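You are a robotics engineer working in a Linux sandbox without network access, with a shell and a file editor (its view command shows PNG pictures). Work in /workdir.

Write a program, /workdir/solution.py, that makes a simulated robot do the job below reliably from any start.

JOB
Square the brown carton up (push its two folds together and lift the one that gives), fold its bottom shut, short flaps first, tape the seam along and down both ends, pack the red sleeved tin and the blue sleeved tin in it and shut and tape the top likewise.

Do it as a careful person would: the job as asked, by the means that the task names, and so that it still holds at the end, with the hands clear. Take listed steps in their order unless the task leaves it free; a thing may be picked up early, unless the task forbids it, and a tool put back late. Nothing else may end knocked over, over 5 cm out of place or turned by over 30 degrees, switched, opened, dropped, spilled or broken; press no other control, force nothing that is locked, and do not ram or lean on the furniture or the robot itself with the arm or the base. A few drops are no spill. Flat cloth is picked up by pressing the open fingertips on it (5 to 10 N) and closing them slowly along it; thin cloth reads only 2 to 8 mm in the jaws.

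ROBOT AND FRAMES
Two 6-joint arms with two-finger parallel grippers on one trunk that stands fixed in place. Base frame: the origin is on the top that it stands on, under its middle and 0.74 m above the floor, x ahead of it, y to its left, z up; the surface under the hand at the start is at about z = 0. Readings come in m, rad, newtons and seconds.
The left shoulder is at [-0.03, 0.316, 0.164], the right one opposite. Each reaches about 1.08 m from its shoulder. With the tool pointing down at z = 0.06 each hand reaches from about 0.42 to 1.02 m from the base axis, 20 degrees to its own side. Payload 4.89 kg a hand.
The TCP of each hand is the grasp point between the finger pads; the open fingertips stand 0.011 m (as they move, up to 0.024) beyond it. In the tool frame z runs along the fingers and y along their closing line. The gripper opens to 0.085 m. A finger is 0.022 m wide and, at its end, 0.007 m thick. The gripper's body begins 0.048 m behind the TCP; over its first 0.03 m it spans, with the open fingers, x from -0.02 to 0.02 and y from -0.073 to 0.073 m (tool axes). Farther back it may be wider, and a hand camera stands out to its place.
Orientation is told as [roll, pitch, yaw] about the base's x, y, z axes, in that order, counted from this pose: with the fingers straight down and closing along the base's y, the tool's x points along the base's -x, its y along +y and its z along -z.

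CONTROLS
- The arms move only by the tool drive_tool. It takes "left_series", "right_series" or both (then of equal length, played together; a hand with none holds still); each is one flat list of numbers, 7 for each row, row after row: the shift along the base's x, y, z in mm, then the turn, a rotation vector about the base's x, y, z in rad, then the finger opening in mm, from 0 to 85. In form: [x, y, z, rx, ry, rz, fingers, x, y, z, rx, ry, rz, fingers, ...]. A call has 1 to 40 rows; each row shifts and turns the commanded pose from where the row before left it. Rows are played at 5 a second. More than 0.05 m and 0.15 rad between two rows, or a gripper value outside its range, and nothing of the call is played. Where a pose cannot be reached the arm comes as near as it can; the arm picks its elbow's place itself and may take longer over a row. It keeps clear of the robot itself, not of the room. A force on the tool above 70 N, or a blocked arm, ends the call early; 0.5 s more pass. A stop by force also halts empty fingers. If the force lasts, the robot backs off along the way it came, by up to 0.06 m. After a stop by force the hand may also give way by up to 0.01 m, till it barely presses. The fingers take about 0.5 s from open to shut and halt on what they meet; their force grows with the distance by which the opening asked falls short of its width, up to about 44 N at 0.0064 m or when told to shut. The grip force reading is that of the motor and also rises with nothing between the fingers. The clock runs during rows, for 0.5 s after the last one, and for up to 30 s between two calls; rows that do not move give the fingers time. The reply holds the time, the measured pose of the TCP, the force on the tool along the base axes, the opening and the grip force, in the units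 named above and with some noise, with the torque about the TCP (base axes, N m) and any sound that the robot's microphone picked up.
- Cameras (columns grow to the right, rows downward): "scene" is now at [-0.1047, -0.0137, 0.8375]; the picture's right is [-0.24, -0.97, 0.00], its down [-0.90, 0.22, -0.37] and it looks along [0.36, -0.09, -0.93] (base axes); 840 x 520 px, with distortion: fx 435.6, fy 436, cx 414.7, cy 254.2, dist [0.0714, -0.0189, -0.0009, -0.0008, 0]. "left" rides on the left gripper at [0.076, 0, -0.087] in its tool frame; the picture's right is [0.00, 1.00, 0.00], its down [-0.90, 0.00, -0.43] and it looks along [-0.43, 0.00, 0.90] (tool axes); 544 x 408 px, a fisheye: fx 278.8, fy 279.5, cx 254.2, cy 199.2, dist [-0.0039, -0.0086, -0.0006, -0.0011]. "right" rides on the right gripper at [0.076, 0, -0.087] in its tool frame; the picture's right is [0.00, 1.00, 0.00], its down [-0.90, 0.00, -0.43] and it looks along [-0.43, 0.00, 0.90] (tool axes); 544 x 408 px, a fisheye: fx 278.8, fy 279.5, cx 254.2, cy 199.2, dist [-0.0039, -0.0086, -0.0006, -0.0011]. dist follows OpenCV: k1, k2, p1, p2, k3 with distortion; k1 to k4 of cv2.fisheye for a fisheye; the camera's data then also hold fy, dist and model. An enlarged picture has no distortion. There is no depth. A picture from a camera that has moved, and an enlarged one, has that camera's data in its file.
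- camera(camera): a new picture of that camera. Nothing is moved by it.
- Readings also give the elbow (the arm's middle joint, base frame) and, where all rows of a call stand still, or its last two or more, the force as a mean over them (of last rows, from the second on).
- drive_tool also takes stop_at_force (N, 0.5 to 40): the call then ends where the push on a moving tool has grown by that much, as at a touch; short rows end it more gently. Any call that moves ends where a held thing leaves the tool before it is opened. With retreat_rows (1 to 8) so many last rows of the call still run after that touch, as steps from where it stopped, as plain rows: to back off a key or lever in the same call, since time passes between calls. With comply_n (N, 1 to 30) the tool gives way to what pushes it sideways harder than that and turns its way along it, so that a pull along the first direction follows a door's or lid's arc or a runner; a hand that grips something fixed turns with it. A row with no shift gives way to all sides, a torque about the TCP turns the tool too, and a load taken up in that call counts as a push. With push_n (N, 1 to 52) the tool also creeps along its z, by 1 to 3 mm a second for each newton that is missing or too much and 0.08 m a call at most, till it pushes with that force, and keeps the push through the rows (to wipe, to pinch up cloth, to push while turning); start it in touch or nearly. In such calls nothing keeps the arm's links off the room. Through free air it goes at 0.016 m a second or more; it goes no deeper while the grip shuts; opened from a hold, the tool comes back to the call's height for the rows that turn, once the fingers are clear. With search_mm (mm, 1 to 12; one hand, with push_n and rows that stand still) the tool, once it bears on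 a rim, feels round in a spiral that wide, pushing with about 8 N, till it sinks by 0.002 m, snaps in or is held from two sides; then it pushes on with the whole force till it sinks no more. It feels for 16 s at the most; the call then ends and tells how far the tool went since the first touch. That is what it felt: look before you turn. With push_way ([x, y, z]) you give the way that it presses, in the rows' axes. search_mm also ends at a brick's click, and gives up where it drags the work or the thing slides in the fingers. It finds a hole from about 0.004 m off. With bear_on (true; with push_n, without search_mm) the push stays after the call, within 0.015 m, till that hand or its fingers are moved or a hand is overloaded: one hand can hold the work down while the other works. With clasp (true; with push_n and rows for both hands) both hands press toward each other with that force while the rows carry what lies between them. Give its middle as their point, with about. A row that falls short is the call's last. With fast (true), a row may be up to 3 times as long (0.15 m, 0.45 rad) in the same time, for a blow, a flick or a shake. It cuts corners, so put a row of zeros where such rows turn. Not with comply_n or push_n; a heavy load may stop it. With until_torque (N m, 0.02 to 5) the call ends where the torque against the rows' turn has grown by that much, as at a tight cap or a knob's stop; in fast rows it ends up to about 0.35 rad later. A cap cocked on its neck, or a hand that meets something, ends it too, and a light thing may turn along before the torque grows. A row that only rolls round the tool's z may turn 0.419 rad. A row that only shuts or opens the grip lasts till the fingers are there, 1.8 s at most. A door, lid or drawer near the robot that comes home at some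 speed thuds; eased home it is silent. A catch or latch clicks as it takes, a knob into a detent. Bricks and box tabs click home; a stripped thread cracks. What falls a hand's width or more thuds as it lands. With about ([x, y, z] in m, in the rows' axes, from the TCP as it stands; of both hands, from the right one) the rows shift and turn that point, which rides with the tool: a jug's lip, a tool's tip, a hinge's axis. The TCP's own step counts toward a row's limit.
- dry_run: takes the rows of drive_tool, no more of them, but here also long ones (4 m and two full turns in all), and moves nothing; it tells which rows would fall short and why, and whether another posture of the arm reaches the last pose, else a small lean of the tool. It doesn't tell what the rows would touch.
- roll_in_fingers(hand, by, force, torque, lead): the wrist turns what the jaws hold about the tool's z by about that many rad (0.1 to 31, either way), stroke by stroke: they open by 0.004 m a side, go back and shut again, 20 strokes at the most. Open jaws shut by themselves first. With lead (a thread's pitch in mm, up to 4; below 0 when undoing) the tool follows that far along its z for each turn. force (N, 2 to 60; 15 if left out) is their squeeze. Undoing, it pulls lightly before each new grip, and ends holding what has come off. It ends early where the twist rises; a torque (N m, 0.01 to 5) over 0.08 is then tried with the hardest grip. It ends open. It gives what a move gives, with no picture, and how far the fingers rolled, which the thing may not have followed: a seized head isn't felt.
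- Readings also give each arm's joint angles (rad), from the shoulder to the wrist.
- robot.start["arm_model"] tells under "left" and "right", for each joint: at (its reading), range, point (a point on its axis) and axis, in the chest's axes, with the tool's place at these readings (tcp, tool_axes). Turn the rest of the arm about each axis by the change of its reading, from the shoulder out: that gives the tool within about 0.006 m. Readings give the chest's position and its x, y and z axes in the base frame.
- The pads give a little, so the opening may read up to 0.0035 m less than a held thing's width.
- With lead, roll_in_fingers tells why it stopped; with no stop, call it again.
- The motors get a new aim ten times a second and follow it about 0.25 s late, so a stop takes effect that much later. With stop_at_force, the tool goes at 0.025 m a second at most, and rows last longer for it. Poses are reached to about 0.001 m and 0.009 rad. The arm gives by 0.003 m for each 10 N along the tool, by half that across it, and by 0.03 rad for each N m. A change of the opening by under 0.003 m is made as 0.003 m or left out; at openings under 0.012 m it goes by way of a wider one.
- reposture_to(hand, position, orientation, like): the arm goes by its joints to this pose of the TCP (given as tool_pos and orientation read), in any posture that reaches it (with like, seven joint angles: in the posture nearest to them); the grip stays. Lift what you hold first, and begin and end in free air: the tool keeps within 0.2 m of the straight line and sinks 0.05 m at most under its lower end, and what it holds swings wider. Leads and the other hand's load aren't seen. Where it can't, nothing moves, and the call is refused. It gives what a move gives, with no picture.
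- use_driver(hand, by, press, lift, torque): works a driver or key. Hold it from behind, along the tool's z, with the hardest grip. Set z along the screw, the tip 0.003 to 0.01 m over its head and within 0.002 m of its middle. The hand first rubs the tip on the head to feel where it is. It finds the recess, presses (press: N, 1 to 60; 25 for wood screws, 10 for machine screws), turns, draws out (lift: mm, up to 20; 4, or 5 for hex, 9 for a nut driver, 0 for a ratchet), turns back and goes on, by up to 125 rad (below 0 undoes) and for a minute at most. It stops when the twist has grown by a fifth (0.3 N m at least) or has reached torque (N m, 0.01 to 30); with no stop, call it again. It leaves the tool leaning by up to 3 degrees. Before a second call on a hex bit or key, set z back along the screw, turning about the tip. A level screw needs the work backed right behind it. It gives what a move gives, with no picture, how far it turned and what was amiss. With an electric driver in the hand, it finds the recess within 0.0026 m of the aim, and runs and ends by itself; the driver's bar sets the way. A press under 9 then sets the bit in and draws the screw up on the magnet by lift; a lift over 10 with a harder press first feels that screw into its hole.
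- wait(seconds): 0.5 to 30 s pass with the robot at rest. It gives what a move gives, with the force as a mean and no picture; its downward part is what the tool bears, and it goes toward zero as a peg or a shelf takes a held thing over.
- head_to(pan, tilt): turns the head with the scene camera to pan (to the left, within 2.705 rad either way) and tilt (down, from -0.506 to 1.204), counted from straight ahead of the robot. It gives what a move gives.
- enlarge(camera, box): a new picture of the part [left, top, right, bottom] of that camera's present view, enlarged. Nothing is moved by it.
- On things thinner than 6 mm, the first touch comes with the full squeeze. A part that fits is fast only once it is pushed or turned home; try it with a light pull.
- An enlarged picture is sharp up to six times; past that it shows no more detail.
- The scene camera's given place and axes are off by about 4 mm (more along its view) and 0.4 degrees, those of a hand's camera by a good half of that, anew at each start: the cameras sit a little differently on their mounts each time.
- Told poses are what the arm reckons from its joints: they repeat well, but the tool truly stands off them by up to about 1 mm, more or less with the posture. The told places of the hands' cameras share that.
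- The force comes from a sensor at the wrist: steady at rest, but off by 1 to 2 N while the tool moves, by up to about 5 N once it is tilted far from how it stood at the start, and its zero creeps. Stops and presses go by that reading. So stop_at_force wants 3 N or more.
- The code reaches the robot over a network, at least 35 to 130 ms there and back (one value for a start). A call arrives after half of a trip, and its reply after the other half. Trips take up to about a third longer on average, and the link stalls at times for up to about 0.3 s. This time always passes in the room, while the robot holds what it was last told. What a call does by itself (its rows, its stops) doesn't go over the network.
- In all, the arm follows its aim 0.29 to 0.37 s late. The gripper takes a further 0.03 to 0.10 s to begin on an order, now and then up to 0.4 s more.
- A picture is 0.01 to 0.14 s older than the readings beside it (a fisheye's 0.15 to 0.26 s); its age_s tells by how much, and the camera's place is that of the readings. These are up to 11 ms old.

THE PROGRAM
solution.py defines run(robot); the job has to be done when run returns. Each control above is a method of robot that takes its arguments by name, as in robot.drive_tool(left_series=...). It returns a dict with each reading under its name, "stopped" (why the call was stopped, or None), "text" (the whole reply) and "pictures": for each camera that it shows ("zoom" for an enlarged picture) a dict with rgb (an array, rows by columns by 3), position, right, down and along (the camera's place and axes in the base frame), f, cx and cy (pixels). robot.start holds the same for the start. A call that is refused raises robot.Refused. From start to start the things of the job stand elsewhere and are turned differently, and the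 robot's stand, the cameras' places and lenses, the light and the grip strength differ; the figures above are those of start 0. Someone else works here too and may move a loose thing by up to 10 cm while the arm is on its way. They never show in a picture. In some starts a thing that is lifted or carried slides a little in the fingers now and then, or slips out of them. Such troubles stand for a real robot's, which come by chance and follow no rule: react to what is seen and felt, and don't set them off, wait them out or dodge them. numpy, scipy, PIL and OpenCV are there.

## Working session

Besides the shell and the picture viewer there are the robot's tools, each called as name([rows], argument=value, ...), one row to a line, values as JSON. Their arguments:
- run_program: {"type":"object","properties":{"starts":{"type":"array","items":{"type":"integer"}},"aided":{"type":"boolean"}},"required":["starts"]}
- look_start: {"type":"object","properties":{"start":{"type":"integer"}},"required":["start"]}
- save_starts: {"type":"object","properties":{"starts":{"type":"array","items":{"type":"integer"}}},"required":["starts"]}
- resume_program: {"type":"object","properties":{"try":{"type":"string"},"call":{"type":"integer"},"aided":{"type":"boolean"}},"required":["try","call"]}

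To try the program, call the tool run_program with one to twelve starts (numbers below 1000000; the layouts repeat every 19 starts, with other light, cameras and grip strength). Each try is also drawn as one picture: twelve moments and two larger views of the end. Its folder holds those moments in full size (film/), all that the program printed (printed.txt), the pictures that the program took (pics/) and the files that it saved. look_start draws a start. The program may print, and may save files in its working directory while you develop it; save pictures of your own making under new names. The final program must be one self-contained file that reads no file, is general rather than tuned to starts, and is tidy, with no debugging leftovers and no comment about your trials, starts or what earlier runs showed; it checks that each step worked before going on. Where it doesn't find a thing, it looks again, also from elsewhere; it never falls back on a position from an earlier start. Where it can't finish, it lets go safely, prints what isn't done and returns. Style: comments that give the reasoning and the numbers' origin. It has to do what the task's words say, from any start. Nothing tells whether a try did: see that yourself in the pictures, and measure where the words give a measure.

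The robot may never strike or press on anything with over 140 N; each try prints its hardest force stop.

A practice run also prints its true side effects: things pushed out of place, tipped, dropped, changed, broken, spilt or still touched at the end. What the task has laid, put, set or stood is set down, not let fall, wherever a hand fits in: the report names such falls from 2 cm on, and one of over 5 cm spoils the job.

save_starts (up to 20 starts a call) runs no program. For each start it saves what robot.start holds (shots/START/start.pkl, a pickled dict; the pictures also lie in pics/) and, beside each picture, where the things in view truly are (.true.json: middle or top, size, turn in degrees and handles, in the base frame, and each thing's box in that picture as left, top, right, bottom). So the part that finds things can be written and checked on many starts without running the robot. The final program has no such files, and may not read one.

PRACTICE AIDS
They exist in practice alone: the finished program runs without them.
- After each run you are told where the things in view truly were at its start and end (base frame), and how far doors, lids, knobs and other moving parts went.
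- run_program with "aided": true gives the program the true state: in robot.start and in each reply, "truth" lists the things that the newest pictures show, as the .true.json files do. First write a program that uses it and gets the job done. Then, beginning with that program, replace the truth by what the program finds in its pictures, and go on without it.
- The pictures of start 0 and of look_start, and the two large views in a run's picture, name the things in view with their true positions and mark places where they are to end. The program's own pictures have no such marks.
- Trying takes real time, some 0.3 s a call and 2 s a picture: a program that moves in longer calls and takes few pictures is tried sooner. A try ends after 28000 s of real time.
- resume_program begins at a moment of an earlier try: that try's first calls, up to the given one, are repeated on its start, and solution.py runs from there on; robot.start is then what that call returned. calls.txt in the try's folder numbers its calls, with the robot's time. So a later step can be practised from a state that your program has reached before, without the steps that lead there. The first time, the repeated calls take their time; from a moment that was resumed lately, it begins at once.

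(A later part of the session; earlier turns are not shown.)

```bash
cd /workdir; sed -n 520,800p src/e_job.py
```

```text
    def missing(self):
        return [name for name in BALLS if name not in self.places and name not in self.packed]

    def look_around(self):
        """Take the arms out of the way and see where everything is now."""
        if set(self.missing()) & set(TINS) and self.box and self.box.upper_end == 1:
            self.cell.travel(self.left, self.plan.packing(self.box, 1).poses[0], OPEN)
            self.packed |= self.eyes.tins_in(self.box, self.left)
        picture = self.eyes.look()
        if self.box and "carton" in self.places:   # has it opened?
            box, score = find_box(picture, [self.box, *self.shapes], self.cell.clutter)
            if score > BOX_FOUND + 0.05 and box.angle > 15:
                self.forget("carton")
            self.set_box(None if "carton" in self.places else box)
        lost = self.missing()
        for name in sorted(self.places, key=lambda name: name != "gun"):
            place, score = find_again(picture, name, self.places)
            if score > FOUND:   # else it is hidden, and a hand's camera will check before it is taken
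                self.set_place(name, self.eyes.flat_carton(place) if name == "carton" else place)
            elif name == "carton":
                lost.append(name)
        if self.box:
            self.look_at_box(picture)
        for name, place in self.eyes.find_things(lost, self.places)[0].items() if lost else ():
            self.set_place(name, place)

    def look_at_box(self, picture):
        box, close_up = self.eyes.box(picture, [self.box, *self.shapes])
        self.set_box(box)
        if box.flat_ends != box.shut and shows_tape(close_up, box, -1, 0):
            with suppress(Trouble):   # without room for a look at the far wall, the rest has to do
                self.cell.begin(self.plan.peeking(box))
                if not shows_tape(self.eyes.hand_picture(self.left), box, 1):
                    return
            self.set_box(Box(box.frame, box.flat_ends))

    def check_in_place(self):
        """Look past the arms whether someone has moved the carton while they were on their way."""
        picture = self.eyes.glance()
        if self.box:
            box, score = find_box(picture, [self.box, *self.shapes], self.cell.clutter)
            if score > BOX_FOUND + 0.05 and not is_near(box.frame, self.box.frame, 0.012, 6):
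                self.set_box(box, *self.shapes)
                raise Trouble("the box is not where it was")
        else:
            place, score = find_again(picture, "carton", self.places)
            if score > FOUND and not is_near(place, self.places["carton"], 0.012, 4):
                self.set_place("carton", place)
                raise Trouble("the carton is not where it was")

    def let_go(self):
        """After a mishap: free the hands, and set down what one of them still holds."""
        cell = self.cell
        for arm in cell.arms:
            arm.aim = arm.tool
            if arm.side not in self.held or not self.holds(arm, self.held[arm.side][0]):
                self.open(arm, min(arm.width + 0.016, OPEN))
        with suppress(Trouble):
            self.check_in_place()
        cell.withdraw()
        for arm in [arm for arm in cell.arms if arm.side in self.held]:
            name, grip, origin = self.held[arm.side]
            spots = shifted(origin, np.array(sorted(product(sweep(-0.12, 0.12, 0.02), sweep(-0.12, 0.12, 0.02), [0]), key=np.linalg.norm)))
            room = np.minimum(self.plan.floor_room(spots, BALLS[name]), self.plan.handling(arm, name, spots, grip))
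            self.put(arm, spots[np.minimum(room, 0.004).argmax()])

    # ---- loose things

    def pick(self, arm, name, grips):
        """Grip a loose thing by the best of the grips."""
        cell, place = self.cell, self.places[name]
        move = cell.choose(arm, [Move(reaching(place, grip), grip) for grip in grips], JAWS[name], work=name)
        cell.begin(move)
        self.forget(name)   # it has to be searched for unless it shows here
        self.set_place(name, self.eyes.loose_thing(name, {**self.places, name: place}, arm))
        if not is_near(self.places[name], place, 0.02, 12):
            raise Trouble(f"the {name} is not where it was")
        above, tool, _ = reaching(self.places[name], move.way)
        cell.drive({arm: [above, drawn_back(tool, 0.05)]})
        cell.drive({arm: [tool]}, 0.006, guard=12)
        cell.grip(arm, SHUT)
        if not self.holds(arm, name):
            raise Trouble(f"the fingers missed the {name}")
        return move.way

    def lift(self, arm, name, grip):
        self.held[arm.side], arm.load = (name, grip, self.places[name]), load_of(name, grip)
        self.forget(name)
        self.cell.drive({arm: [raised(arm.aim, 0.05)]}, 0.015)

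    def open(self, arm, opening):
        self.held.pop(arm.side, None)
        arm.load = NO_LOAD
        self.cell.grip(arm, opening)

    def leave(self, arm, name, place):
        """Let go of a thing that is on the table, and draw the hand back."""
        self.open(arm, JAWS[name] if name == "gun" else arm.width + 0.016)
        self.set_place(name, place)
        self.cell.drive({arm: [drawn_back(arm.aim, APPROACH)]}, 0.025)

    def put(self, arm, place):
        """Set a held thing down on the table."""
        name, grip, _ = self.held[arm.side]
        self.cell.travel(arm, raised(place @ grip, 0.05))
        self.cell.lower(arm, place @ grip, 15, 0.035)
        self.leave(arm, name, place)

    def is_parked(self, name):
        return name in self.packed or name in self.parked and is_near(self.places[name], self.parked[name], 0.012, 10)

    def park_tins(self):
        """Move each tin that is in the way, or that the left hand cannot take as it has to for packing."""
        for name in sorted([name for name in TINS if not self.is_parked(name)], key=lambda name: -self.places[name][0, 3]):
            spots = self.plan.tin_spots(name, self.places[name], self.taping_site, self.reserved)
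            if spots and not self.move_tin(name, spots):
                return self.drag(name, self.plan.freeing(name, self.places[name]))
            self.parked[name] = self.places[name]

    def move_tin(self, name, spots):
        """Carry a tin to one of the spots, if a hand has room to grip it."""
        for grips in TIN_GRIPS, HIGH_GRIPS:
            try:
                move = self.plan.carrying(self.cell.arms, name, self.places[name], grips, spots)
            except Trouble:
                continue
            spot, grip = move.way
            self.lift(move.arm, name, self.pick(move.arm, name, [grip]))
            self.put(move.arm, spot)
            return True

    def move_gun(self, spots):
        """The right hand takes the gun to one of the spots. It slides it if it can: lifted flat, the gun pivots in a weak grip."""
        spot, grip = self.plan.carrying([self.right], "gun", self.places["gun"], FETCH_GRIPS, spots).way
        self.pick(self.right, "gun", [grip])
        self.gun_home = self.places["gun"] if self.gun_home is None else self.gun_home
        way = self.plan.sliding(self.places["gun"], grip, spot)
        if way:
            self.cell.drive({self.right: way}, 0.015, 0.08)
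            self.leave(self.right, "gun", spot)
        else:
            self.lift(self.right, "gun", grip)
            self.put(self.right, spot)

    def fetch_gun(self):
        self.move_gun([self.gun_spot])

    def return_gun(self):
        """Lay the gun back, as near to where it lay as the right arm has room."""
        steps = sorted(product((0, 0.015, -0.015), (0, 0.015, -0.015), (0, 10, -10)), key=np.count_nonzero)
        self.move_gun(shifted(self.gun_home, np.array(steps)))

    # ---- making room

    def survey(self):
        for name, place in self.eyes.survey().items():
            self.set_place(name, place)

    def choose_sites(self):
        """Decide where each step is done. The tins are left out of that: they will make way."""
        plan, gun, flat = self.plan, self.places["gun"], self.places["carton"]
        with plan.supposing(without=["carton", *TINS]):
            self.taping_site, taping = plan.taping_site(gun)
            (self.turning_site, self.sense), turning = plan.turning_site(self.taping_site)
            (self.squaring_site, slide), squaring = plan.squaring_site(flat, self.taping_site, plan.squaring_sites())
            if least_room(*squaring) < ENOUGH:   # search more finely round there
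                nearby = shifted(self.squaring_site, np.array(list(product(sweep(-0.012, 0.012, 0.006), sweep(-0.012, 0.012, 0.006), sweep(-4, 4, 2)))))
                (self.squaring_site, slide), squaring = plan.squaring_site(flat, self.taping_site, nearby)
            self.rolling_site = lying_box(self.squaring_site @ pose(X * slide))
            # If it can, the gun stays on its spot between the two tapings. Else it goes back while the box is turned over.
            with suppress(Trouble):
                handing = plan.handing_over(self.taping_site, gun, swept(*taping[:-1], *turning))
                if handing.room > min(ENOUGH, taping[-1].room):
                    self.gun_stays, taping[-1] = True, handing
        self.gun_spot, self.reserved = taping[-1].way, swept(*taping, *turning, *squaring)

    @staticmethod
    def will_do(place, site, moves_of):
        """Whether a place has room for the moves that are to be made there; at the site itself any room has to do."""
        with suppress(Trouble):
            return least_room(*moves_of()) > (0 if is_at(place, site) else 0.006)

    def carton_is_placed(self):
        flat = self.places.get("carton")
        return self.box or self.will_do(flat, self.squaring_site, lambda: self.plan.squaring_site(flat, self.taping_site)[1])

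    def drag_carton(self):
        self.drag("carton", self.plan.dragging(self.places["carton"], self.squaring_site))

    def drag(self, name, move):
        """Press the fingertips on a thing and draw it over the table; rubber holds better on it than wood does."""
        cell, arm, poses = self.cell, move.arm, move.poses
        cell.begin(move)
        self.check_in_place()
        unloaded = arm.force
        cell.lower(arm, raised(poses[1], 0.002), 12)
        cell.press(arm, -Z, 18, 0.0003, unloaded)
        sunk = arm.aim[2, 3] - poses[1][2, 3]
        self.set_place(name, move.way)
        cell.drive({arm: [raised(tool, sunk) for tool in poses[1:-1]]}, 0.012, 0.05, settle=True)
        cell.drive({arm: poses[-1:]}, 0.02)

    def box_is_placed(self, moves_of):
        ground = self.box.ground()
        return is_near(ground, self.taping_site, 0.025, 10) and self.will_do(ground, self.taping_site, lambda: moves_of(self.box))

    def steer(self):
        """Slide the standing box to the taping site, or half way there if no hand has room for all of it."""
        cell, box, goal = self.cell, self.box, self.taping_site
        if box.upper_end in box.flat_ends:   # no flap stands up to take it by
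            return self.clasp(self.plan.rolling(box, Y, 0, goal))
        try:
            move = self.plan.steering(box, goal)
        except Trouble:
            goal = blend(box.ground(), goal, 0.5)
            move = self.plan.steering(box, goal)
        cell.begin(move)
        self.check_in_place()
        self.pinch(move)
        self.set_box(box.but(frame=goal @ inverse(box.ground()) @ box.frame), box)
        cell.play([move], 2, -1, 0.01, 0.06)
        cell.grip(move.arm, 0.02)
        cell.play([move], -1, None, 0.02)

    def pinch(self, move):
        """Go to a move's second pose and grip a flap there; in two steps, so that the box is not jerked."""
        self.cell.play([move], 1, 2, 0.008, guard=6)
        self.cell.grip(move.arm, 0.012)
        self.cell.grip(move.arm, SHUT)
        if not 0.001 < move.arm.width < 0.007:
            raise Trouble("the fingers missed the flap")

    # ---- squaring and turning

    def square(self):
        """Push the folds together, lift the one that gives, and fold it past square so that it stays."""
        cell, left, right = self.cell, self.left, self.right
        flat, first = (self.box.frame @ inverse(lying_box(np.eye(4)).frame), self.box.angle) if self.box else (self.places["carton"], 2)
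        slide = 0 if self.box else self.plan.squaring_site(flat, self.taping_site)[0][1]   # a carton that has stayed half open is finished where it is
        slid = flat @ pose(X * slide)

        def arc(frame, start, end, gap, lift):
            return [giving_fold_hand(frame, angle, gap, lift) for angle in sweep(start, end, 5)]

        fixed, giving = self.plan.together(*self.plan.squaring(flat, slide, first))
        cell.begin(fixed, giving)
        self.check_in_place()
        cell.drive({left: [fixed_fold_hand(flat, 0.012)], right: arc(flat, first, first, 0.012, -0.0007)}, 0.008, guard=15, settle=True)
        unloaded, box = right.force, lying_box(slid)
        self.set_box(box, *[box.but(angle=angle) for angle in range(84, 10, -6)])
        cell.drive({left: [fixed_fold_hand(flat, -0.002)], right: arc(flat, first, first, -0.002, -0.0007)}, 0.002, settle=True)
        if first < 15:   # from about 12 N on, the fold rises with the fingertips
            cell.press(right, -flat[:3, 0], 16, 0.0004, unloaded)
            squeeze = (right.aim - giving_fold_hand(flat, first, 0, -0.0007))[:3, 3] @ flat[:3, 0]
            cell.drive({right: arc(flat, first, 15, squeeze, -0.0007)}, 0.003, settle=True)
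            if (right.force - unloaded) @ flat[:3, 0] < 5:
                raise Trouble("the fingertips slipped off the fold")
        start = np.clip(first, 30, 75)
        cell.drive({right: arc(flat, start, max(start, 60), -0.002, 0.001)}, 0.008)
        cell.drive({left: [fixed_fold_hand(slid, -0.002)], right: [pose((slid - flat)[:3, 3]) @ right.aim]}, 0.008)
        # The left fingers lean out of the rising wall's way; then the right ones, which now sit in the
        # notch of their fold, hold the box down alone.
        cell.drive({left: [fixed_fold_hand(slid, 0.003, 0.0095, 25)], right: arc(slid, max(start, 65), 90, 0, -0.001)}, 0.012)
        cell.drive({right: arc(slid, 90, 90, 0, -0.005)}, 0.002)
        cell.drive({left: [fixed_fold_hand(slid, 0.015, 0.012, 25), *fixed.poses[-2:]]}, 0.015)
        cell.fold_back(left)
        # The creases spring back by about 45 degrees, less the longer they are held.
        cell.drive({right: [giving_fold_hand(slid, angle, 0, -0.004 * (135 - angle) / 45) for angle in sweep(95, 135, 5)]}, 0.01)
        cell.wait(5)
        cell.drive({right: arc(slid, 130, 80, 0, 0.001) + arc(slid, 80, 80, 0.02, 0.04)}, 0.012)

    def roll(self, axis, sense, start, end):
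        """Roll the box a quarter turn, on its way to `end`; if there is more room for that, shift it to `start` first."""
        is_away = (np.abs(shift_to(self.box, axis, start)) > [0.012, 0.012, 5]).any()
        ways = [(sense, end), (0, start)][:1 + is_away]
        self.clasp(self.plan.best(ways, lambda way: self.plan.rolling(self.box, axis, *way), "to clasp the box")[1])

    def clasp(self, pair):
        """Take the box between both hands and carry it through their moves."""
        cell, box = self.cell, self.box
```

```bash
cd /workdir; sed -n 800,1042p src/e_job.py; cat /tmp/k.txt
```

```text
        cell, box = self.cell, self.box
        cell.begin(*pair)
        self.check_in_place()
        cell.play(pair, 1, 2, 0.02, settle=True)
        turner = max(pair, key=lambda move: move.opening)
        arm, pivot = turner.arm, cell.other(turner.arm)
        outward = unit((turner.poses[1] - turner.poses[2])[:3, 3])
        unloaded, untwisted, apart_force = arm.force, arm.torque, arm.force - pivot.force
        cell.play(pair, 2, 3, 0.003, settle=True)
        if (arm.force - pivot.force - apart_force) @ outward / 2 < 1.5:
            raise Trouble("the hands missed the box")
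        # On one fingertip alone the box would lag far behind the turn, so the hand tilts until both bear.
        tips, axis, tilts = fingertip(arm.aim[:3, :3], turner.opening, -outward), np.cross(arm.aim[:3, 1], outward), []
        while len(tilts) < 8 and len(set(tilts)) < 2:
            push = arm.force - unloaded
            tipping = (arm.torque - untwisted - np.cross(arm.aim[:3, :3] @ tips, push)) @ axis
            if abs(tipping) < 0.04 + 0.012 * abs(push @ outward):   # 0.04 N m is the sensor's noise
                break
            tilts.append(0.7 * np.sign(tipping))
            cell.drive({arm: [placed(tips, apply(arm.aim, tips), turn(axis, tilts[-1]) @ arm.aim[:3, :3])]}, settle=True)
        turner.poses = list(turner.poses @ inverse(turner.poses[2]) @ arm.aim)
        self.set_box(box.but(frame=pair[0].way), box)
        for first, last, step in ((3, -3, 0.015), (-3, -1, 0.005), (-1, None, 0.02)):
            cell.play(pair, first, last, step)

    def stand_bottom_up(self):
        self.roll(X, -1, self.rolling_site.frame, half_way(self.rolling_site, self.taping_site))

    def lay_on_end(self):
        self.roll(Y, self.sense * np.sign(self.box.frame[:3, 0] @ self.turning_site[:3, 0]), self.turning_site, self.turning_site)

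    def stand_upright(self):
        self.roll(Y, np.sign(self.box.frame[2, 0]), self.turning_site, self.turning_site)

    # ---- flaps

    def fold_short_flaps(self):
        """Fold the short flaps well past flat; they spring back to about 65 degrees."""
        cell, box, pair = self.cell, self.box, self.plan.short_folding(self.box)
        cell.begin(*pair)
        self.check_in_place()
        cell.play(pair, 1, 2, 0.008, guard=6)
        self.set_box(box.but(folded=(65, 65, 0, 0)), box)
        cell.play(pair, 2, -3, 0.005, guard=20)   # a crease takes less than 10 N
        cell.wait(2)
        cell.play(pair, -3, None, 0.015)

    def fold_long_flaps(self):
        """Fold the long flaps over the short ones; they spring back to about 52 degrees.

        A long flap would jam on the edge of a short one that stands up, so the right hand holds both
        short flaps down until a long one covers them. Its crease takes more force than the table's
        friction holds, so the left hand pinches that flap and turns it, which also keeps the box in place.
        """
        cell, box, left, right = self.cell, self.box, self.left, self.right
        pinch, hold, first, second = self.plan.long_folding(box)
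        cell.begin(pinch, hold)
        self.check_in_place()
        self.pinch(pinch)
        cell.drive({right: [raised(hold.poses[1], 0.045)]}, 0.02)
        cell.lower(right, hold.poses[1], 15)
        self.shapes = [box.but(folded=box.folded[:2] + (52, 52))]
        cell.play([pinch], 2, -3, 0.006, 0.07)
        cell.play([hold], 0, 1, 0.02)
        for move in first, second:
            cell.begin(move, staying=cell.other(move.arm))
            unloaded = move.arm.force
            cell.play([move], 1, 2, 0.02)
            cell.play([move], 2, -3, 0.005, guard=15)
            cell.press(move.arm, -Z, 10, 0.0003, unloaded)
            if move is first:
                cell.play([pinch], -3, -1, 0.006, 0.07)
                cell.grip(left, 0.02)
                cell.play([pinch], -1, None, 0.015)
        cell.play([first, second], -3, None, 0.015)

    # ---- tape

    def tape(self):
        """One strip up the near end wall, along the seam and down the far end wall, cut there."""
        cell, box, left, right = self.cell, self.box, self.left, self.right
        ground, top, spot = box.ground(), box.top(), self.places["gun"]
        wall, over = OUTER[0] + ROLLER_RADIUS, top + ROLLER_RADIUS
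        ahead = self.plan.taping(box)[1]
        grip = self.pick(left, "gun", [TAPING_GRIP])
        self.lift(left, "gun", grip)

        def tool(along, height, tilt, push=0 * Z):
            """The tool pose for the roller there, advanced by as much as arm and grip give under `push`."""
            gun = ground @ gun_pose(along, height, tilt)
            lever, push = apply(gun, ROLLER) - apply(gun, grip[:3, 3]), ground[:3, :3] @ push
            return pose(0.0003 * push + 0.04 * np.cross(np.cross(lever, push), lever)) @ gun @ grip

        def roller():
            return apply(inverse(ground) @ left.tool @ inverse(grip), ROLLER)

        def stroke(way, *stations):
            """Roll through stations (along, height, tilt, force), pressing that way; return the aim's last offset."""
            offset, direction = np.eye(4), ground[:3, :3] @ way
            for *where, force in stations:
                goal = tool(*where, force * way)
                cell.drive({left: [offset @ goal]}, 0.005, settle=True)
                cell.press(left, direction, force, (goal - tool(*where))[:3, 3] @ direction / force, unloaded)
                offset = pose((left.aim - goal)[:3, 3])
            return offset

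        def hold_down(move):
            free = right.force
            cell.drive({right: [raised(move.poses[1], -0.004)]}, 0.008, settle=True)
            cell.press(right, -Z, 16, 0.0003, free)

        cell.begin(ahead)
        self.check_in_place()
        hold_down(ahead)
        cell.travel(left, tool(-wall - 0.04, top - LEG, START_TILT), staying=right)
        grip = self.eyes.grip_on_gun(left, grip)
        self.held["left"] = "gun", grip, spot
        if not is_near(grip, TAPING_GRIP, 0.012, 10):   # farther, and the pads are no longer full on the handle
            raise Trouble("the gun has slid in the fingers")
        behind = self.plan.taping(box, grip)[2]
        cell.drive({left: [tool(-wall - 0.015, top - LEG - 0.002, START_TILT)]}, 0.008, settle=True)
        self.shapes = [box.but(folded=box.folded[:2] + (angle, angle)) for angle in (90, 52)]
        unloaded, cell.heard = left.force, ""
        # The tape takes from 4 N on. The grip bears 0.9 N m, which sets the forces that go with each tilt.
        stroke(X, *[(-wall, top - depth, START_TILT, 5.7) for depth in (LEG + 0.002, 0.03, 0.006)])
        ground = ground @ pose(X * (roller()[0] + wall - 0.002))   # where the wall was felt; the pads gave 2 mm
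        cell.drive({left: [tool(-wall + 0.009, over + 0.004, START_TILT), tool(-0.095, over + 0.004, START_TILT)]}, 0.003)
        offset = stroke(-Z, (-0.095, over, START_TILT, 11), (-0.07, over, START_TILT + 5, 11))
        if "rip" not in cell.heard:
            raise Trouble("no tape is coming off the roll")
        grip = pose(-X * offset[2, 3]) @ grip   # the hand sits that much nearer the nose than it seemed
        cell.play([ahead], 0, 1, 0.02)
        cell.fold_back(right)
        offset = stroke(-Z, (-0.05, over, 16, 11), (-0.02, over, 24, 10), (0.02, over, 32, 9), (0.06, over, 40, 8))
        cell.blocks["box"] = box.body()
        cell.begin(behind, staying=left)
        hold_down(behind)
        # Pushed down on the edge, the roller would wedge there and shove the box, so it goes round it free.
        cell.drive({left: [offset @ tool(0.098, over, END_TILT, -7 * Z), tool(wall - 0.007, over - 0.003, END_TILT),
                           tool(wall + 0.002, over - 0.009, END_TILT), tool(wall + 0.007, top - 0.012, END_TILT)]}, 0.004, settle=True)
        unloaded = left.force   # the sensor's zero has shifted with the tilt
        offset = stroke(-X, (wall, top - 0.012, END_TILT, 3), *[(wall, top - depth, END_TILT, 5.7) for depth in (0.012, 0.03, LEG)])
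        for tilt in sweep(46, CUT_TILT, 2):   # standing the gun up brings its blade to the tape
            cell.drive({left: [offset @ tool(wall, top - LEG, tilt, -4.7 * X)]}, 0.005, 0.03)
            if "snap" in cell.heard:
                break
        cell.drive({left: [tool(wall + 0.03, top - LEG, tilt)]}, 0.008)
        cell.play([behind], 0, 1, 0.02)
        cell.blocks["box"] = box.blocks()
        self.put(left, spot)

    # ---- packing

    def pack(self, name, corner):
        """Lay a tin lengthwise in one half of the box."""
        cell, left = self.cell, self.left
        above, inside, aside, down = self.plan.packing(self.box, corner).poses[:4]
        self.lift(left, name, self.pick(left, name, PACKING_GRIPS))
        cell.travel(left, above)
        self.check_in_place()
        self.shoved = False   # if this tin finds no room, the other one is pushed once more
        cell.drive({left: [inside, aside]}, 0.008, 0.05, guard=8)
        cell.lower(left, down, 12)
        self.open(left, left.width + 0.008)
        cell.drive({left: [aside, inside, above]}, 0.015, 0.08)

    def shove(self):
        """Push the first tin to its wall with shut fingers, which makes room for the other one."""
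        above, inside, _, _, *push = self.plan.packing(self.box, 1).poses
        self.cell.travel(self.left, above, SHUT)
        self.check_in_place()
        self.cell.drive({self.left: [inside, *push]}, 0.008, 0.04, guard=10)
        self.cell.drive({self.left: [inside, above]}, 0.015, 0.08)
        self.shoved = True

    # ---- the whole

    def steps(self):
        """Each step's name and stages. A stage is a test and the action that makes it hold; the last one is the step itself."""
        tins = (lambda: all(map(self.is_parked, TINS))), self.park_tins
        gun = (lambda: is_near(self.places["gun"], self.gun_spot, 0.015, 10) and self.gun_home is not None), self.fetch_gun
        gun_back = (lambda: is_near(self.places["gun"], self.gun_home, 0.03, 18)), self.return_gun
        gun_aside = (lambda: self.gun_stays and gun[0]() or gun_back[0]()), self.return_gun

        def at_site(name, moves_of, *stages):
            return name, tins, (partial(self.box_is_placed, moves_of), self.steer), gun, *stages

        def closing(name, end):
            return [at_site(f"fold the {name}'s short flaps", self.plan.closing, (lambda: min(self.box.folded[:2]) > 45, self.fold_short_flaps)),
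                    at_site(f"fold the {name}'s long flaps", self.plan.long_folding, (lambda: min(self.box.folded[2:]) > 40, self.fold_long_flaps)),
                    at_site(f"tape the {name}", self.plan.taping, (lambda: end in self.box.shut, self.tape))]

        def packing(name, corner, *stages):
            return at_site(f"pack the {name}", lambda box: [self.plan.packing(box, corner)], *stages,
                           (lambda: name in self.packed, partial(self.pack, name, corner)))

        return [("square the carton", tins, (self.carton_is_placed, self.drag_carton), (lambda: self.box and self.box.angle > 80, self.square)),
                ("stand it bottom up", tins, (lambda: self.box.upper_end == -1, self.stand_bottom_up)),
                *closing("bottom", -1),
                ("turn the box over", tins, gun_aside, (lambda: self.box.upper_end > -1, self.lay_on_end), (lambda: self.box.upper_end == 1, self.stand_upright)),
                packing("red tin", 1), packing("blue tin", -1, (lambda: self.shoved, self.shove)),
                *closing("top", 1),
                ("put the tape gun back", gun_back)]

    def accomplish(self, stages):
        """Act on the first stage that does not hold and look at the outcome, until the last one holds.

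        A preparation that will not come right is left at that: the step may have room all the same.
        """
        tries = Counter()
        while not stages[-1][0]():
            action = next((action for holds, action in stages if tries[action] < TRIES and not holds()), None)
            if action is None:
                raise Trouble(f"it did not work in {TRIES} tries")
            tries[action] += 1
            self.attempt(action)

    def attempt(self, action):
        """Act and look at the outcome. After a mishap in either, let go and look again."""
        for _ in range(TRIES):
            try:
                action()
                return self.look_around()
            except (Trouble, self.cell.robot.Refused) as trouble:
                print(f"Letting go and looking again: {trouble}.")
                action = self.let_go
        raise Trouble("the mishaps do not end")


def run(robot):
    job = Job(robot)
    steps = job.steps()
    try:
        job.survey()
        job.choose_sites()
        while steps:
            job.accomplish(steps[0][1:])
            print(f"Done: {steps.pop(0)[0]}.")
    except (Trouble, robot.Refused) as trouble:
        print(f"Giving up: {trouble}. Not done: {', '.join(step[0] for step in steps)}.")
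        with suppress(Trouble, robot.Refused):
            job.let_go()
            job.cell.fold_back(*job.cell.arms)
```

```bash
cd /workdir; cat src/b_arm.py; cat /tmp/k.txt
```

```text
# ------------------------------------------------------------------------------------------- arms

SHUT, OPEN = 0.0, 0.085
NO_LOAD = np.zeros((0, 4))
TOOL_DOWN = np.diag([-1.0, 1.0, -1.0])   # the tool's axes where roll, pitch and yaw read zero

# The right arm's lengths and ranges, as in the robot's arm_model; the left one is its mirror image.
SHOULDER = np.array([0.06, -0.42, 0.164])
UPPER_ARM, FOREARM, SIDE_STEP, WRIST, HAND = 0.425, 0.392, 0.134, 0.1, 0.242
JOINT_LOW = np.array([-2.967, -1.658, 0.035, -1.152, 0.25, -3.054])   # 5th: off the wrist's singularity
JOINT_HIGH = np.array([2.967, 1.955, 2.862, 4.765, 2.89, 3.054])
FOLDED_BACK = np.array([0.1, -0.8, 1.9, 1.6, 2.1, 0.0])   # out of the scene camera's view of the table

# An arm as capsules: base, shoulder, upper arm, elbow, forearm, three wrist parts, the gripper's
# links, its fingertips, the camera and the block opposite it. Against the room each is a row of balls.
RADII = np.array([0.06, 0.06, 0.05, 0.055, 0.038, 0.04, 0.04, 0.04, 0.024, 0.012, 0.02, 0.026])
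LINKS, FINGERS = 8, 9
BALL_COUNTS = [2, 2, 8, 3, 9, 4, 4, 4, 5, 4, 2, 1]
BALL_PART = np.repeat(np.arange(len(RADII)), BALL_COUNTS)
BALL_SHARE = np.concatenate([np.linspace(0, 1, count) for count in BALL_COUNTS])[:, None]
# Parts that can meet, with the gap at which the controller starts to hold them apart.
PAIR_A, PAIR_B, PAIR_GAP = map(np.array, zip(
    *[(a, b, 0.038 if a < LINKS else 0.032 if a == LINKS else 0.022) for a in range(5, 12) for b in range(3)],
    *[(a, b, 0.03) for a in range(7, 12) for b in (3, 4)], (4, 0, 0.03), (4, 1, 0.03)))
PADDING = np.where(BALL_PART < LINKS, 0.018, 0.0025)   # against the other arm; the grippers may come nearer
# The head's post, its foot and its bracket, as capsules.
POST_FROM = np.array([[0, 0, 0.1], [0, 0, 0], [0.05, 0, 0.09]])
POST_TO = np.array([[-0.12, 0, 0.8], [0, 0, 0.05], [-0.06, 0, 0.09]])
POST_RADII = np.array([0.03, 0.055, 0.03])
MOUNTS = [(pose(foot * (X + Y)), np.array([half, half, height]))   # where the post and the arms stand on the table
          for foot, half, height in ((0 * Z, 0.05, 0.02), (SHOULDER, 0.085, 0.06), (SHOULDER * [1, -1, 1], 0.085, 0.06))]


def fingertip(rotation, opening, towards):
    """In the tool frame, the point of the fingertips that lies farthest in a direction."""
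    reach = np.interp(opening, [0, 0.03, 0.05, 0.07, 0.085], [0.024, 0.0236, 0.0215, 0.017, 0.011])
    corners = np.array([[x, side * (opening / 2 + y), reach]
                        for x in (-0.011, 0.011) for y in (0, 0.007) for side in (1, -1)])
    along = corners @ rotation.T @ towards
    return corners[along > along.max() - 1e-4].mean(0)


def touching(point, rotation, opening, towards):
    """The tool pose whose fingertips, pushing in a direction, just touch a point."""
    return placed(fingertip(rotation, opening, towards), point, rotation)


def leaning(away, lean, camera):
    """A hand that comes from above, its wrist leant in the direction `away`, its camera on one side."""
    return axes(-Z * cos(lean) - away * sin(lean), camera)


class Arm:
    """One arm: its geometry, its last readings and what it was last told."""

    def __init__(self, side):
        self.side = side
        self.mirror = np.diag([1, -1 if side == "left" else 1, 1, 1.0])
        self.aim = None             # the commanded pose; rows are steps from it
        self.opening = OPEN
        self.load = NO_LOAD         # what the hand holds, as balls in the tool frame

    def read(self, reply):
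        def reading(name):
            return np.array(reply[f"{self.side}_{name}"])

        self.tool = pose(reading("tool_pos"), Rotation.from_euler("xyz", reading("orientation")).as_matrix() @ TOOL_DOWN)
        self.joints = np.delete(reading("joint angles"), 2)   # the third of the seven is a dummy
        self.force, self.torque, self.width = reading("wrist_force"), reading("wrist_torque"), reading("grip_width")

    def solve(self, tools):
        """Joint angles for tool poses (elbow up, wrist unflipped), and which of the poses are in reach."""
        tools = self.mirror @ tools @ self.mirror
        x, z = tools[..., :3, 0], tools[..., :3, 2]
        wrist = tools[..., :3, 3] - HAND * z - SHOULDER
        radius = norm(wrist[..., :2])
        pan = wrapped(np.arctan2(wrist[..., 1], wrist[..., 0]) - np.arcsin(np.minimum(SIDE_STEP / radius, 1)), 2 * np.pi)
        ahead = np.stack([np.cos(pan), np.sin(pan), 0 * pan], -1)
        bend = np.arccos(np.clip(dot(z, np.cross(Z, ahead)), -1, 1))
        pitch = np.arctan2(-dot(z, ahead), -z[..., 2])
        link = ahead * np.cos(pitch)[..., None] - Z * np.sin(pitch)[..., None]
        out, up = dot(wrist - WRIST * link, ahead), (wrist - WRIST * link)[..., 2]
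        cosine = (out ** 2 + up ** 2 - UPPER_ARM ** 2 - FOREARM ** 2) / (2 * UPPER_ARM * FOREARM)
        elbow = np.arccos(np.clip(cosine, -1, 1))
        lift = np.arctan2(out, up) - np.arctan2(FOREARM * np.sin(elbow), UPPER_ARM + FOREARM * np.cos(elbow))
        middle = (JOINT_LOW[3] + JOINT_HIGH[3]) / 2
        nod = middle + wrapped(lift + elbow - pitch - middle, 2 * np.pi)
        roll = np.arctan2(dot(np.cross(x, link), z), -dot(link, x))
        return np.stack([pan, lift, elbow, nod, bend, roll], -1), (radius > SIDE_STEP) & (np.abs(cosine) < 1)

    def shape(self, joints, opening=OPEN):
        """The tool poses at these joint angles, and both ends of each capsule."""
        pan, lift, elbow, nod, bend, roll = (joints[..., k, None] for k in range(6))
        ahead = X * np.cos(pan) + Y * np.sin(pan)
        aside = np.cross(Z, ahead)
        upper = Z * np.cos(lift) + ahead * np.sin(lift)
        fore = Z * np.cos(lift + elbow) + ahead * np.sin(lift + elbow)
        pitch = lift + elbow - nod
        link = ahead * np.cos(pitch) - Z * np.sin(pitch)
        z = aside * np.cos(bend) - (Z * np.cos(pitch) + ahead * np.sin(pitch)) * np.sin(bend)
        x = -link * np.cos(roll) - np.cross(z, link) * np.sin(roll)
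        base = SHOULDER + 0 * ahead
        knee = base + 0.007 * aside + UPPER_ARM * upper
        first = knee + FOREARM * fore
        second = first + (SIDE_STEP - 0.007) * aside
        third = second + WRIST * link
        tools = np.zeros(joints.shape[:-1] + (4, 4))
        tools[..., :3, :], tools[..., 3, 3] = np.stack([x, np.cross(z, x), z, third + HAND * z], -1), 1
        tip = opening / 2 + 0.003
        capsules = [(base - 0.1 * Z, base + 0.02 * Z), (base + 0.038 * aside, base + 0.158 * aside),
                    (base + 0.138 * aside, base + 0.138 * aside + 0.4 * upper),
                    (knee + 0.02 * aside, knee + 0.14 * aside), (knee + 0.01 * fore, knee + 0.39 * fore),
                    (first - 0.02 * aside, first + 0.12 * aside), (second - 0.01 * link, second + 0.11 * link),
                    (third - 0.02 * z, third + 0.11 * z)]
        capsules += [(apply(tools, a), apply(tools, b)) for a, b in (
            ([0, -0.05, -0.05], [0, 0.05, -0.05]), ([0, -tip, 0.002], [0, tip, 0.002]),
            ([0.05, 0, -0.112], [0.083, 0, -0.1]), ([-0.04, 0, -0.103], [-0.04, 0, -0.103]))]
        starts, ends = (np.stack(points, -2) @ self.mirror[:3, :3] for points in zip(*capsules))
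        return self.mirror @ tools @ self.mirror, starts, ends

    def body(self, joints, opening, load):
        """The arm with its load as balls, and its room from its own parts, the post and its joints' ends."""
        tools, a, b = self.shape(joints, opening)
        own = segment_distance(a[..., PAIR_A, :], b[..., PAIR_A, :], a[..., PAIR_B, :], b[..., PAIR_B, :])
        own = (own - RADII[PAIR_A] - RADII[PAIR_B] - PAIR_GAP).min(-1)
        centres = np.concatenate([a[..., BALL_PART, :] * (1 - BALL_SHARE) + b[..., BALL_PART, :] * BALL_SHARE,
                                  apply(tools, load[:, :3])], -2)
        radii = np.concatenate([RADII[BALL_PART], load[:, 3]]) + 0 * centres[..., 0]
        post = segment_distance(centres[..., None, :], centres[..., None, :], POST_FROM, POST_TO) - POST_RADII
        held = centres[..., len(BALL_PART):, None, :]   # the controller does not keep this off the arm's first links
        links = segment_distance(held, held, a[..., None, :3, :], b[..., None, :3, :]) - RADII[:3] - load[:, 3:] - 0.01
        limits = np.minimum(joints - JOINT_LOW, JOINT_HIGH - joints).min(-1) * 0.2   # 0.05 rad counts as 1 cm
        # The arm's own shape is known better than the room's, so a third of the room will do there.
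        room = np.min([3 * own, limits, (post.min(-1) - radii).min(-1), links.min((-1, -2), initial=1)], 0)
        return np.concatenate([centres, radii[..., None]], -1), room

    def balls(self):
        return self.body(self.joints, self.width, self.load)[0]


def room_between(balls, others):
    """For each set of one arm's balls, its room from the other arm's. Balls beyond the arm's own are its load."""
    return ball_distance(*(part + np.pad(PADDING, (0, part.shape[-2] - len(PADDING)), "edge")[:, None] * [0, 0, 0, 1] for part in (balls, others)))


class Move:
    """One way to do something with one hand: the tool's poses, and whatever names that way."""

    def __init__(self, poses, way=None):
        self.poses, self.way = list(poses), way
        self.arm = self.opening = self.balls = self.room = None   # known once it has been rated
        self.moved = NO_LOAD   # the balls of a thing that it moves along


MAP_LOW, MAP_STEP, MAP_SHAPE = np.array([-0.2, -1.2]), 0.005, (190, 380)   # the table map's corner, cell, x by y
CLUTTER_HEIGHT = 0.035   # of trays and the like on the bench; moves keep more room over them where they can
LOOSE_HEIGHT = 0.06      # the tins and the gun are no taller
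ENOUGH, PLENTY = 0.012, 0.02   # room with which to stop searching, and beyond which a move gets no better


def map_value(table_map, points):
    cell = np.clip(np.rint((points[..., :2] - MAP_LOW) / MAP_STEP).astype(int), 0, np.array(MAP_SHAPE) - 1)
    return table_map[cell[..., 0], cell[..., 1]]


def map_of(balls):
    """Each map cell's distance from where these balls come low enough to meet a thing on the table; below 0 there."""
    taken = np.zeros(MAP_SHAPE, np.uint8)
    for x, y, z, radius in balls[balls[:, 2] - balls[:, 3] < LOOSE_HEIGHT]:
        across = max(0.012, np.sqrt(radius ** 2 - max(z - LOOSE_HEIGHT, 0) ** 2))
        cv2.circle(taken, np.rint(([x, y] - MAP_LOW) / MAP_STEP).astype(int)[::-1].tolist(), round(across / MAP_STEP), 1, -1)
    taken = cv2.morphologyEx(taken, cv2.MORPH_CLOSE, np.ones((7, 7)))   # the balls sample the moves with gaps
    return (distance_transform_edt(taken == 0) - distance_transform_edt(taken)) * MAP_STEP


class Cell:
    """Both arms in their room: chooses among moves, finds ways and drives."""

    def __init__(self, robot):
        self.robot = robot
        self.left, self.right = self.arms = Arm("left"), Arm("right")
        self.blocks = {"mounts": MOUNTS}      # by name, lists of (pose, half sizes) to keep clear of
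        self.clutter = np.zeros(MAP_SHAPE)    # each map cell's distance from anything but bare table
        self.heard = ""
        self.note(robot.start)
        for arm in self.arms:
            arm.aim = arm.tool

    def note(self, reply):
        for arm in self.arms:
            arm.read(reply)
        self.heard += str(reply.get("heard") or "")

    def other(self, arm):
        return self.right if arm is self.left else self.left

    def room_at(self, balls, skip=()):
        """Each ball's room from the clutter and from all blocks but those named."""
        centres = balls[..., :3]
        room = np.hypot(map_value(self.clutter, centres), np.maximum(centres[..., 2] - CLUTTER_HEIGHT, 0))
        for name, blocks in self.blocks.items():
            for block in () if name in skip else blocks:
                room = np.minimum(room, block_distance(centres, *block))
        return room - balls[..., 3]

    def arm_room(self, arm, joints, opening, load, work=None):
        """An arm's balls and least room at these joint angles; its gripper and load may touch `work`."""
        balls, own = arm.body(joints, opening, load)
        part = np.concatenate([BALL_PART, np.full(len(load), FINGERS)])
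        room = self.room_at(balls, [work])
        room = np.where(part == FINGERS, room + 0.01, np.minimum(room, balls[..., 2] - balls[..., 3] + 0.01))
        for block in self.blocks.get(work, ()):   # the work's place is known well, so less room will do
            near = block_distance(balls[..., :3], *block) - balls[..., 3] + 0.01
            room = np.where((part == LINKS) | (part == FINGERS), room, np.minimum(room, near))
        return balls, np.minimum(own, room[..., part > 0].min(-1))   # the base cannot give way

    def rate(self, arm, moves, opening, load=NO_LOAD, work=None, beside=None):
        """Note each move's least room and the arm's balls along it, and return the rooms.

        `beside` are the other arm's balls meanwhile; without them it counts as folded back.
        """
        if not moves:
            return np.zeros(0)
        joints, reached = arm.solve(np.array([move.poses for move in moves]))
        balls, room = self.arm_room(arm, joints, opening, load, work)
        smooth = np.abs(np.diff(joints, axis=1)).max((1, 2), initial=0) < 2.5   # no joint has to go round
        room = np.where(reached.all(1) & smooth, room.min(1), -1)
        beside = self.other(arm).body(FOLDED_BACK, OPEN, NO_LOAD)[0] if beside is None else beside
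        if len(beside) and (room > 0).any():
            room[room > 0] = np.minimum(room[room > 0], room_between(balls[room > 0], beside))
        for move, move.balls, move.room in zip(moves, balls, room):
            move.arm, move.opening = arm, opening
        return room

    @staticmethod
    def merit(room):
        """Room counts up to PLENTY; earlier moves in a list are liked a little better."""
        return np.where(room > 0, np.minimum(room, PLENTY) - np.linspace(0, 0.006, len(room)), -np.inf)

    def choose(self, arm, moves, opening, load=NO_LOAD, work=None, beside=None):
        """The roomiest of the moves."""
        room = self.rate(arm, moves, opening, load, work, beside)
        if not (room > 0).any():
            raise Trouble(f"the {arm.side} arm has no room to work on the {work}")
        return moves[self.merit(room).argmax()]

    def choose_arm(self, arms, moves, opening, work):
        """The roomiest of the moves, made by whichever of these arms has more room for it."""
        arm = max(arms, key=lambda arm: self.merit(self.rate(arm, moves, opening, work=work)).max(initial=-1))
        return self.choose(arm, moves, opening, work=work)

    def choose_pair(self, left_moves, left_opening, right_moves, right_opening, work):
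        """The roomiest pair of moves for both hands at once."""
        left_merit = self.merit(self.rate(self.left, left_moves, left_opening, work=work, beside=NO_LOAD))
        right_room = self.rate(self.right, right_moves, right_opening, work=work, beside=NO_LOAD)
        rights = [move for move in right_moves if move.room > 0]
        best, pair = -np.inf, None
        for k in np.argsort(-left_merit)[:12] if rights else ():
            room = np.minimum(right_room[right_room > 0], left_moves[k].room)
            room = np.minimum(room, room_between(np.array([move.balls for move in rights]), left_moves[k].balls))
            merit = self.merit(room) - 0.006 * k / len(left_moves)
            if merit.max() > best:
                best, pair, least = merit.max(), (left_moves[k], rights[merit.argmax()]), room[merit.argmax()]
        if pair is None:
            raise Trouble(f"the arms have no room to work on the {work} together")
        pair[0].room = pair[1].room = least
        return pair

    def drive(self, paths, step=0.045, swing=0.14, guard=None, settle=False):
        """Take hands through lists of poses in step, at most `step` m and `swing` rad a row.

        With `guard` (N) an unexpected touch ends the move. `settle` ends it with still rows, so
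        that the force is read as a mean.
        """
        rows = {arm: [arm.aim] for arm in paths}
        for k in range(max(map(len, paths.values()))):
            goals = {arm: path[min(k, len(path) - 1)] for arm, path in paths.items()}
            count = int(max((apart(rows[arm][-1], goal) / np.array([step, swing])).max()
                            for arm, goal in goals.items()) - 1e-6) + 1
            for arm, goal in goals.items():
                rows[arm] += [blend(rows[arm][-1], goal, (n + 1) / count) for n in range(count)]
        series = {}
        for arm, poses in rows.items():
            poses += poses[-1:] * 3 * settle
            series[arm] = np.array([[*(b[:3, 3] - a[:3, 3]) * 1000, *twist(a, b), arm.opening * 1000]
                                    for a, b in zip(poses, poses[1:])])
        for first in range(0, max(map(len, series.values())), 40):
            call = {f"{arm.side}_series": part[first:first + 40].ravel().tolist() for arm, part in series.items()}
            reply = self.robot.drive_tool(**call, **({"stop_at_force": guard} if guard else {}))
            self.note(reply)
            for arm, poses in rows.items():
                arm.aim = poses[min(first + 40, len(poses) - 1)]
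                short, cut_off = apart(arm.aim, arm.tool)[0], f"{arm.side} hand out of reach" in reply["text"]
                if reply["stopped"] or cut_off:
                    arm.aim = arm.tool   # after either, the controller goes on from where the tool is
                if short > (0.004 if cut_off else 0.02) and not reply["stopped"]:
                    raise Trouble(f"the {arm.side} arm fell short")
            if "left the tool" in str(reply["stopped"]) and not any(len(arm.load) for arm in paths):
                # Card that both fingers only pushed on can count as held; that is no reason to stop.
                row = first + int(re.search(r"row (\d+)", reply["stopped"])[1])
                return self.drive({arm: poses[row:] for arm, poses in rows.items()}, step, swing, guard, settle)
            if reply["stopped"]:
                raise Trouble(f"a move was stopped ({reply['stopped']})")

    def grip(self, arm, opening):
        arm.opening = opening
        self.drive({arm: [arm.aim]}, settle=True)

    def wait(self, seconds):
        self.note(self.robot.wait(seconds=seconds))

    def press(self, arm, direction, force, give, unloaded):
        """Creep until the tool pushes with `force` N; it yields by `give` m per N; `unloaded` reads as none."""
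        for _ in range(8):
            missing = force - (unloaded - arm.force) @ direction
            if abs(missing) < 0.3 + 0.11 * force:
                return
            self.drive({arm: [pose(direction * np.clip(missing * give, -0.006, 0.006)) @ arm.aim]}, 0.003, settle=True)
        raise Trouble(f"the {arm.side} hand found nothing to press on")

    def lower(self, arm, goal, guard, early=0.015):
        """Go down to a pose, or to a touch up to `early` short of it: what a hand holds may have slid."""
        try:
            self.drive({arm: [goal]}, 0.005, guard=guard)
        except Trouble:
            if apart(arm.tool, goal)[0] > early:
                raise

    def withdraw(self):
        """Take the hands off whatever they are at: steep or loaded ones straight up, others back along themselves."""
        paths = {}
        for arm in self.arms:
            way = Z if len(arm.load) or arm.tool[2, 2] < -cos(20) else -arm.tool[:3, 2]
            moves = [Move([pose(way * distance) @ arm.aim]) for distance in (0, 0.04, 0.08, 0.14, 0.2)]
            paths[arm] = moves[np.minimum(self.rate(arm, moves, arm.width, arm.load, beside=NO_LOAD), PLENTY).argmax()].poses
        with suppress(Trouble):   # what counts is that the way on is found from wherever they get to
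            self.drive(paths, 0.015)

    def way_to(self, arm, goal, opening):
        """Tool poses that take an arm through free air to the joint angles `goal`."""
        other = self.other(arm).balls()

        def clearance(joints):
            balls, room = self.arm_room(arm, joints, max(opening, arm.width), arm.load)
            # A wrist over its own base would leave the first joint's angle open for the controller.
            reach = (UPPER_ARM * np.sin(joints[:, 1]) + FOREARM * np.sin(joints[:, 1] + joints[:, 2])
                     + WRIST * np.cos(joints[:, 1] + joints[:, 2] - joints[:, 3]))
            return np.min([room, room_between(balls, other), reach - 0.05], 0)

        if clearance(goal[None])[0] < -0.012:
            raise Trouble(f"the {arm.side} arm's goal is not free")
        corners = find_path(clearance, arm.joints, goal, np.full(6, 0.7), 0.018)
        poses = [arm.tool]
        for a, b in zip(corners, corners[1:]):
            fine = arm.shape(np.linspace(a, b, int(np.abs(b - a).max() / 0.01) + 2))[0]
            for this, following in zip(fine, fine[1:]):
                if (apart(poses[-1], following) > np.array([0.044, 0.135])).any():
                    poses.append(this)
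            poses += [fine[-1]] * 2   # a still row keeps the arm from cutting the corner
        return poses[1:]

    def travel(self, arm, goal, opening=None, staying=None):
        """Go through free air to a tool pose. The other arm makes way first, unless it is staying."""
        if staying is None:
            self.fold_back(self.other(arm))
        arm.opening = arm.opening if opening is None else opening
        poses = self.way_to(arm, arm.solve(goal)[0], arm.opening)
        # Counting the rows from where the tool is, rather than from its aim, cancels the arm's sag.
        arm.aim = arm.tool
        self.drive({arm: poses[:-1] + [goal]})
        arm.aim = arm.tool

    def begin(self, *moves, staying=None):
        """Bring the hands to the first poses of their moves."""
        for move in moves:
            self.travel(move.arm, move.poses[0], move.opening, staying)
            staying = move.arm

    def play(self, moves, first, last, *pace, **options):
        """Drive the poses from `first` up to `last` of one move, or of two together."""
        self.drive({move.arm: move.poses[first:last] for move in moves}, *pace, **options)

    def fold_back(self, *arms):
        """Take arms out of the way and out of the scene camera's view."""
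        for arm in sorted(arms, key=lambda arm: -arm.tool[2, 3]):
            if np.abs(arm.joints - FOLDED_BACK)[:5].max() > 0.1:
                # The hand is rolled so that its load hangs lowest, where the weight does not twist it in the fingers.
                goals = FOLDED_BACK + sweep(-2.8, 2.8, 0.2)[:, None] * np.eye(6)[5] if len(arm.load) else FOLDED_BACK[None]
                poses = self.way_to(arm, goals[apply(arm.shape(goals)[0], arm.load[:, :3])[..., 2].sum(-1).argmin()], arm.opening)
                arm.aim = arm.tool
                self.drive({arm: poses})
```

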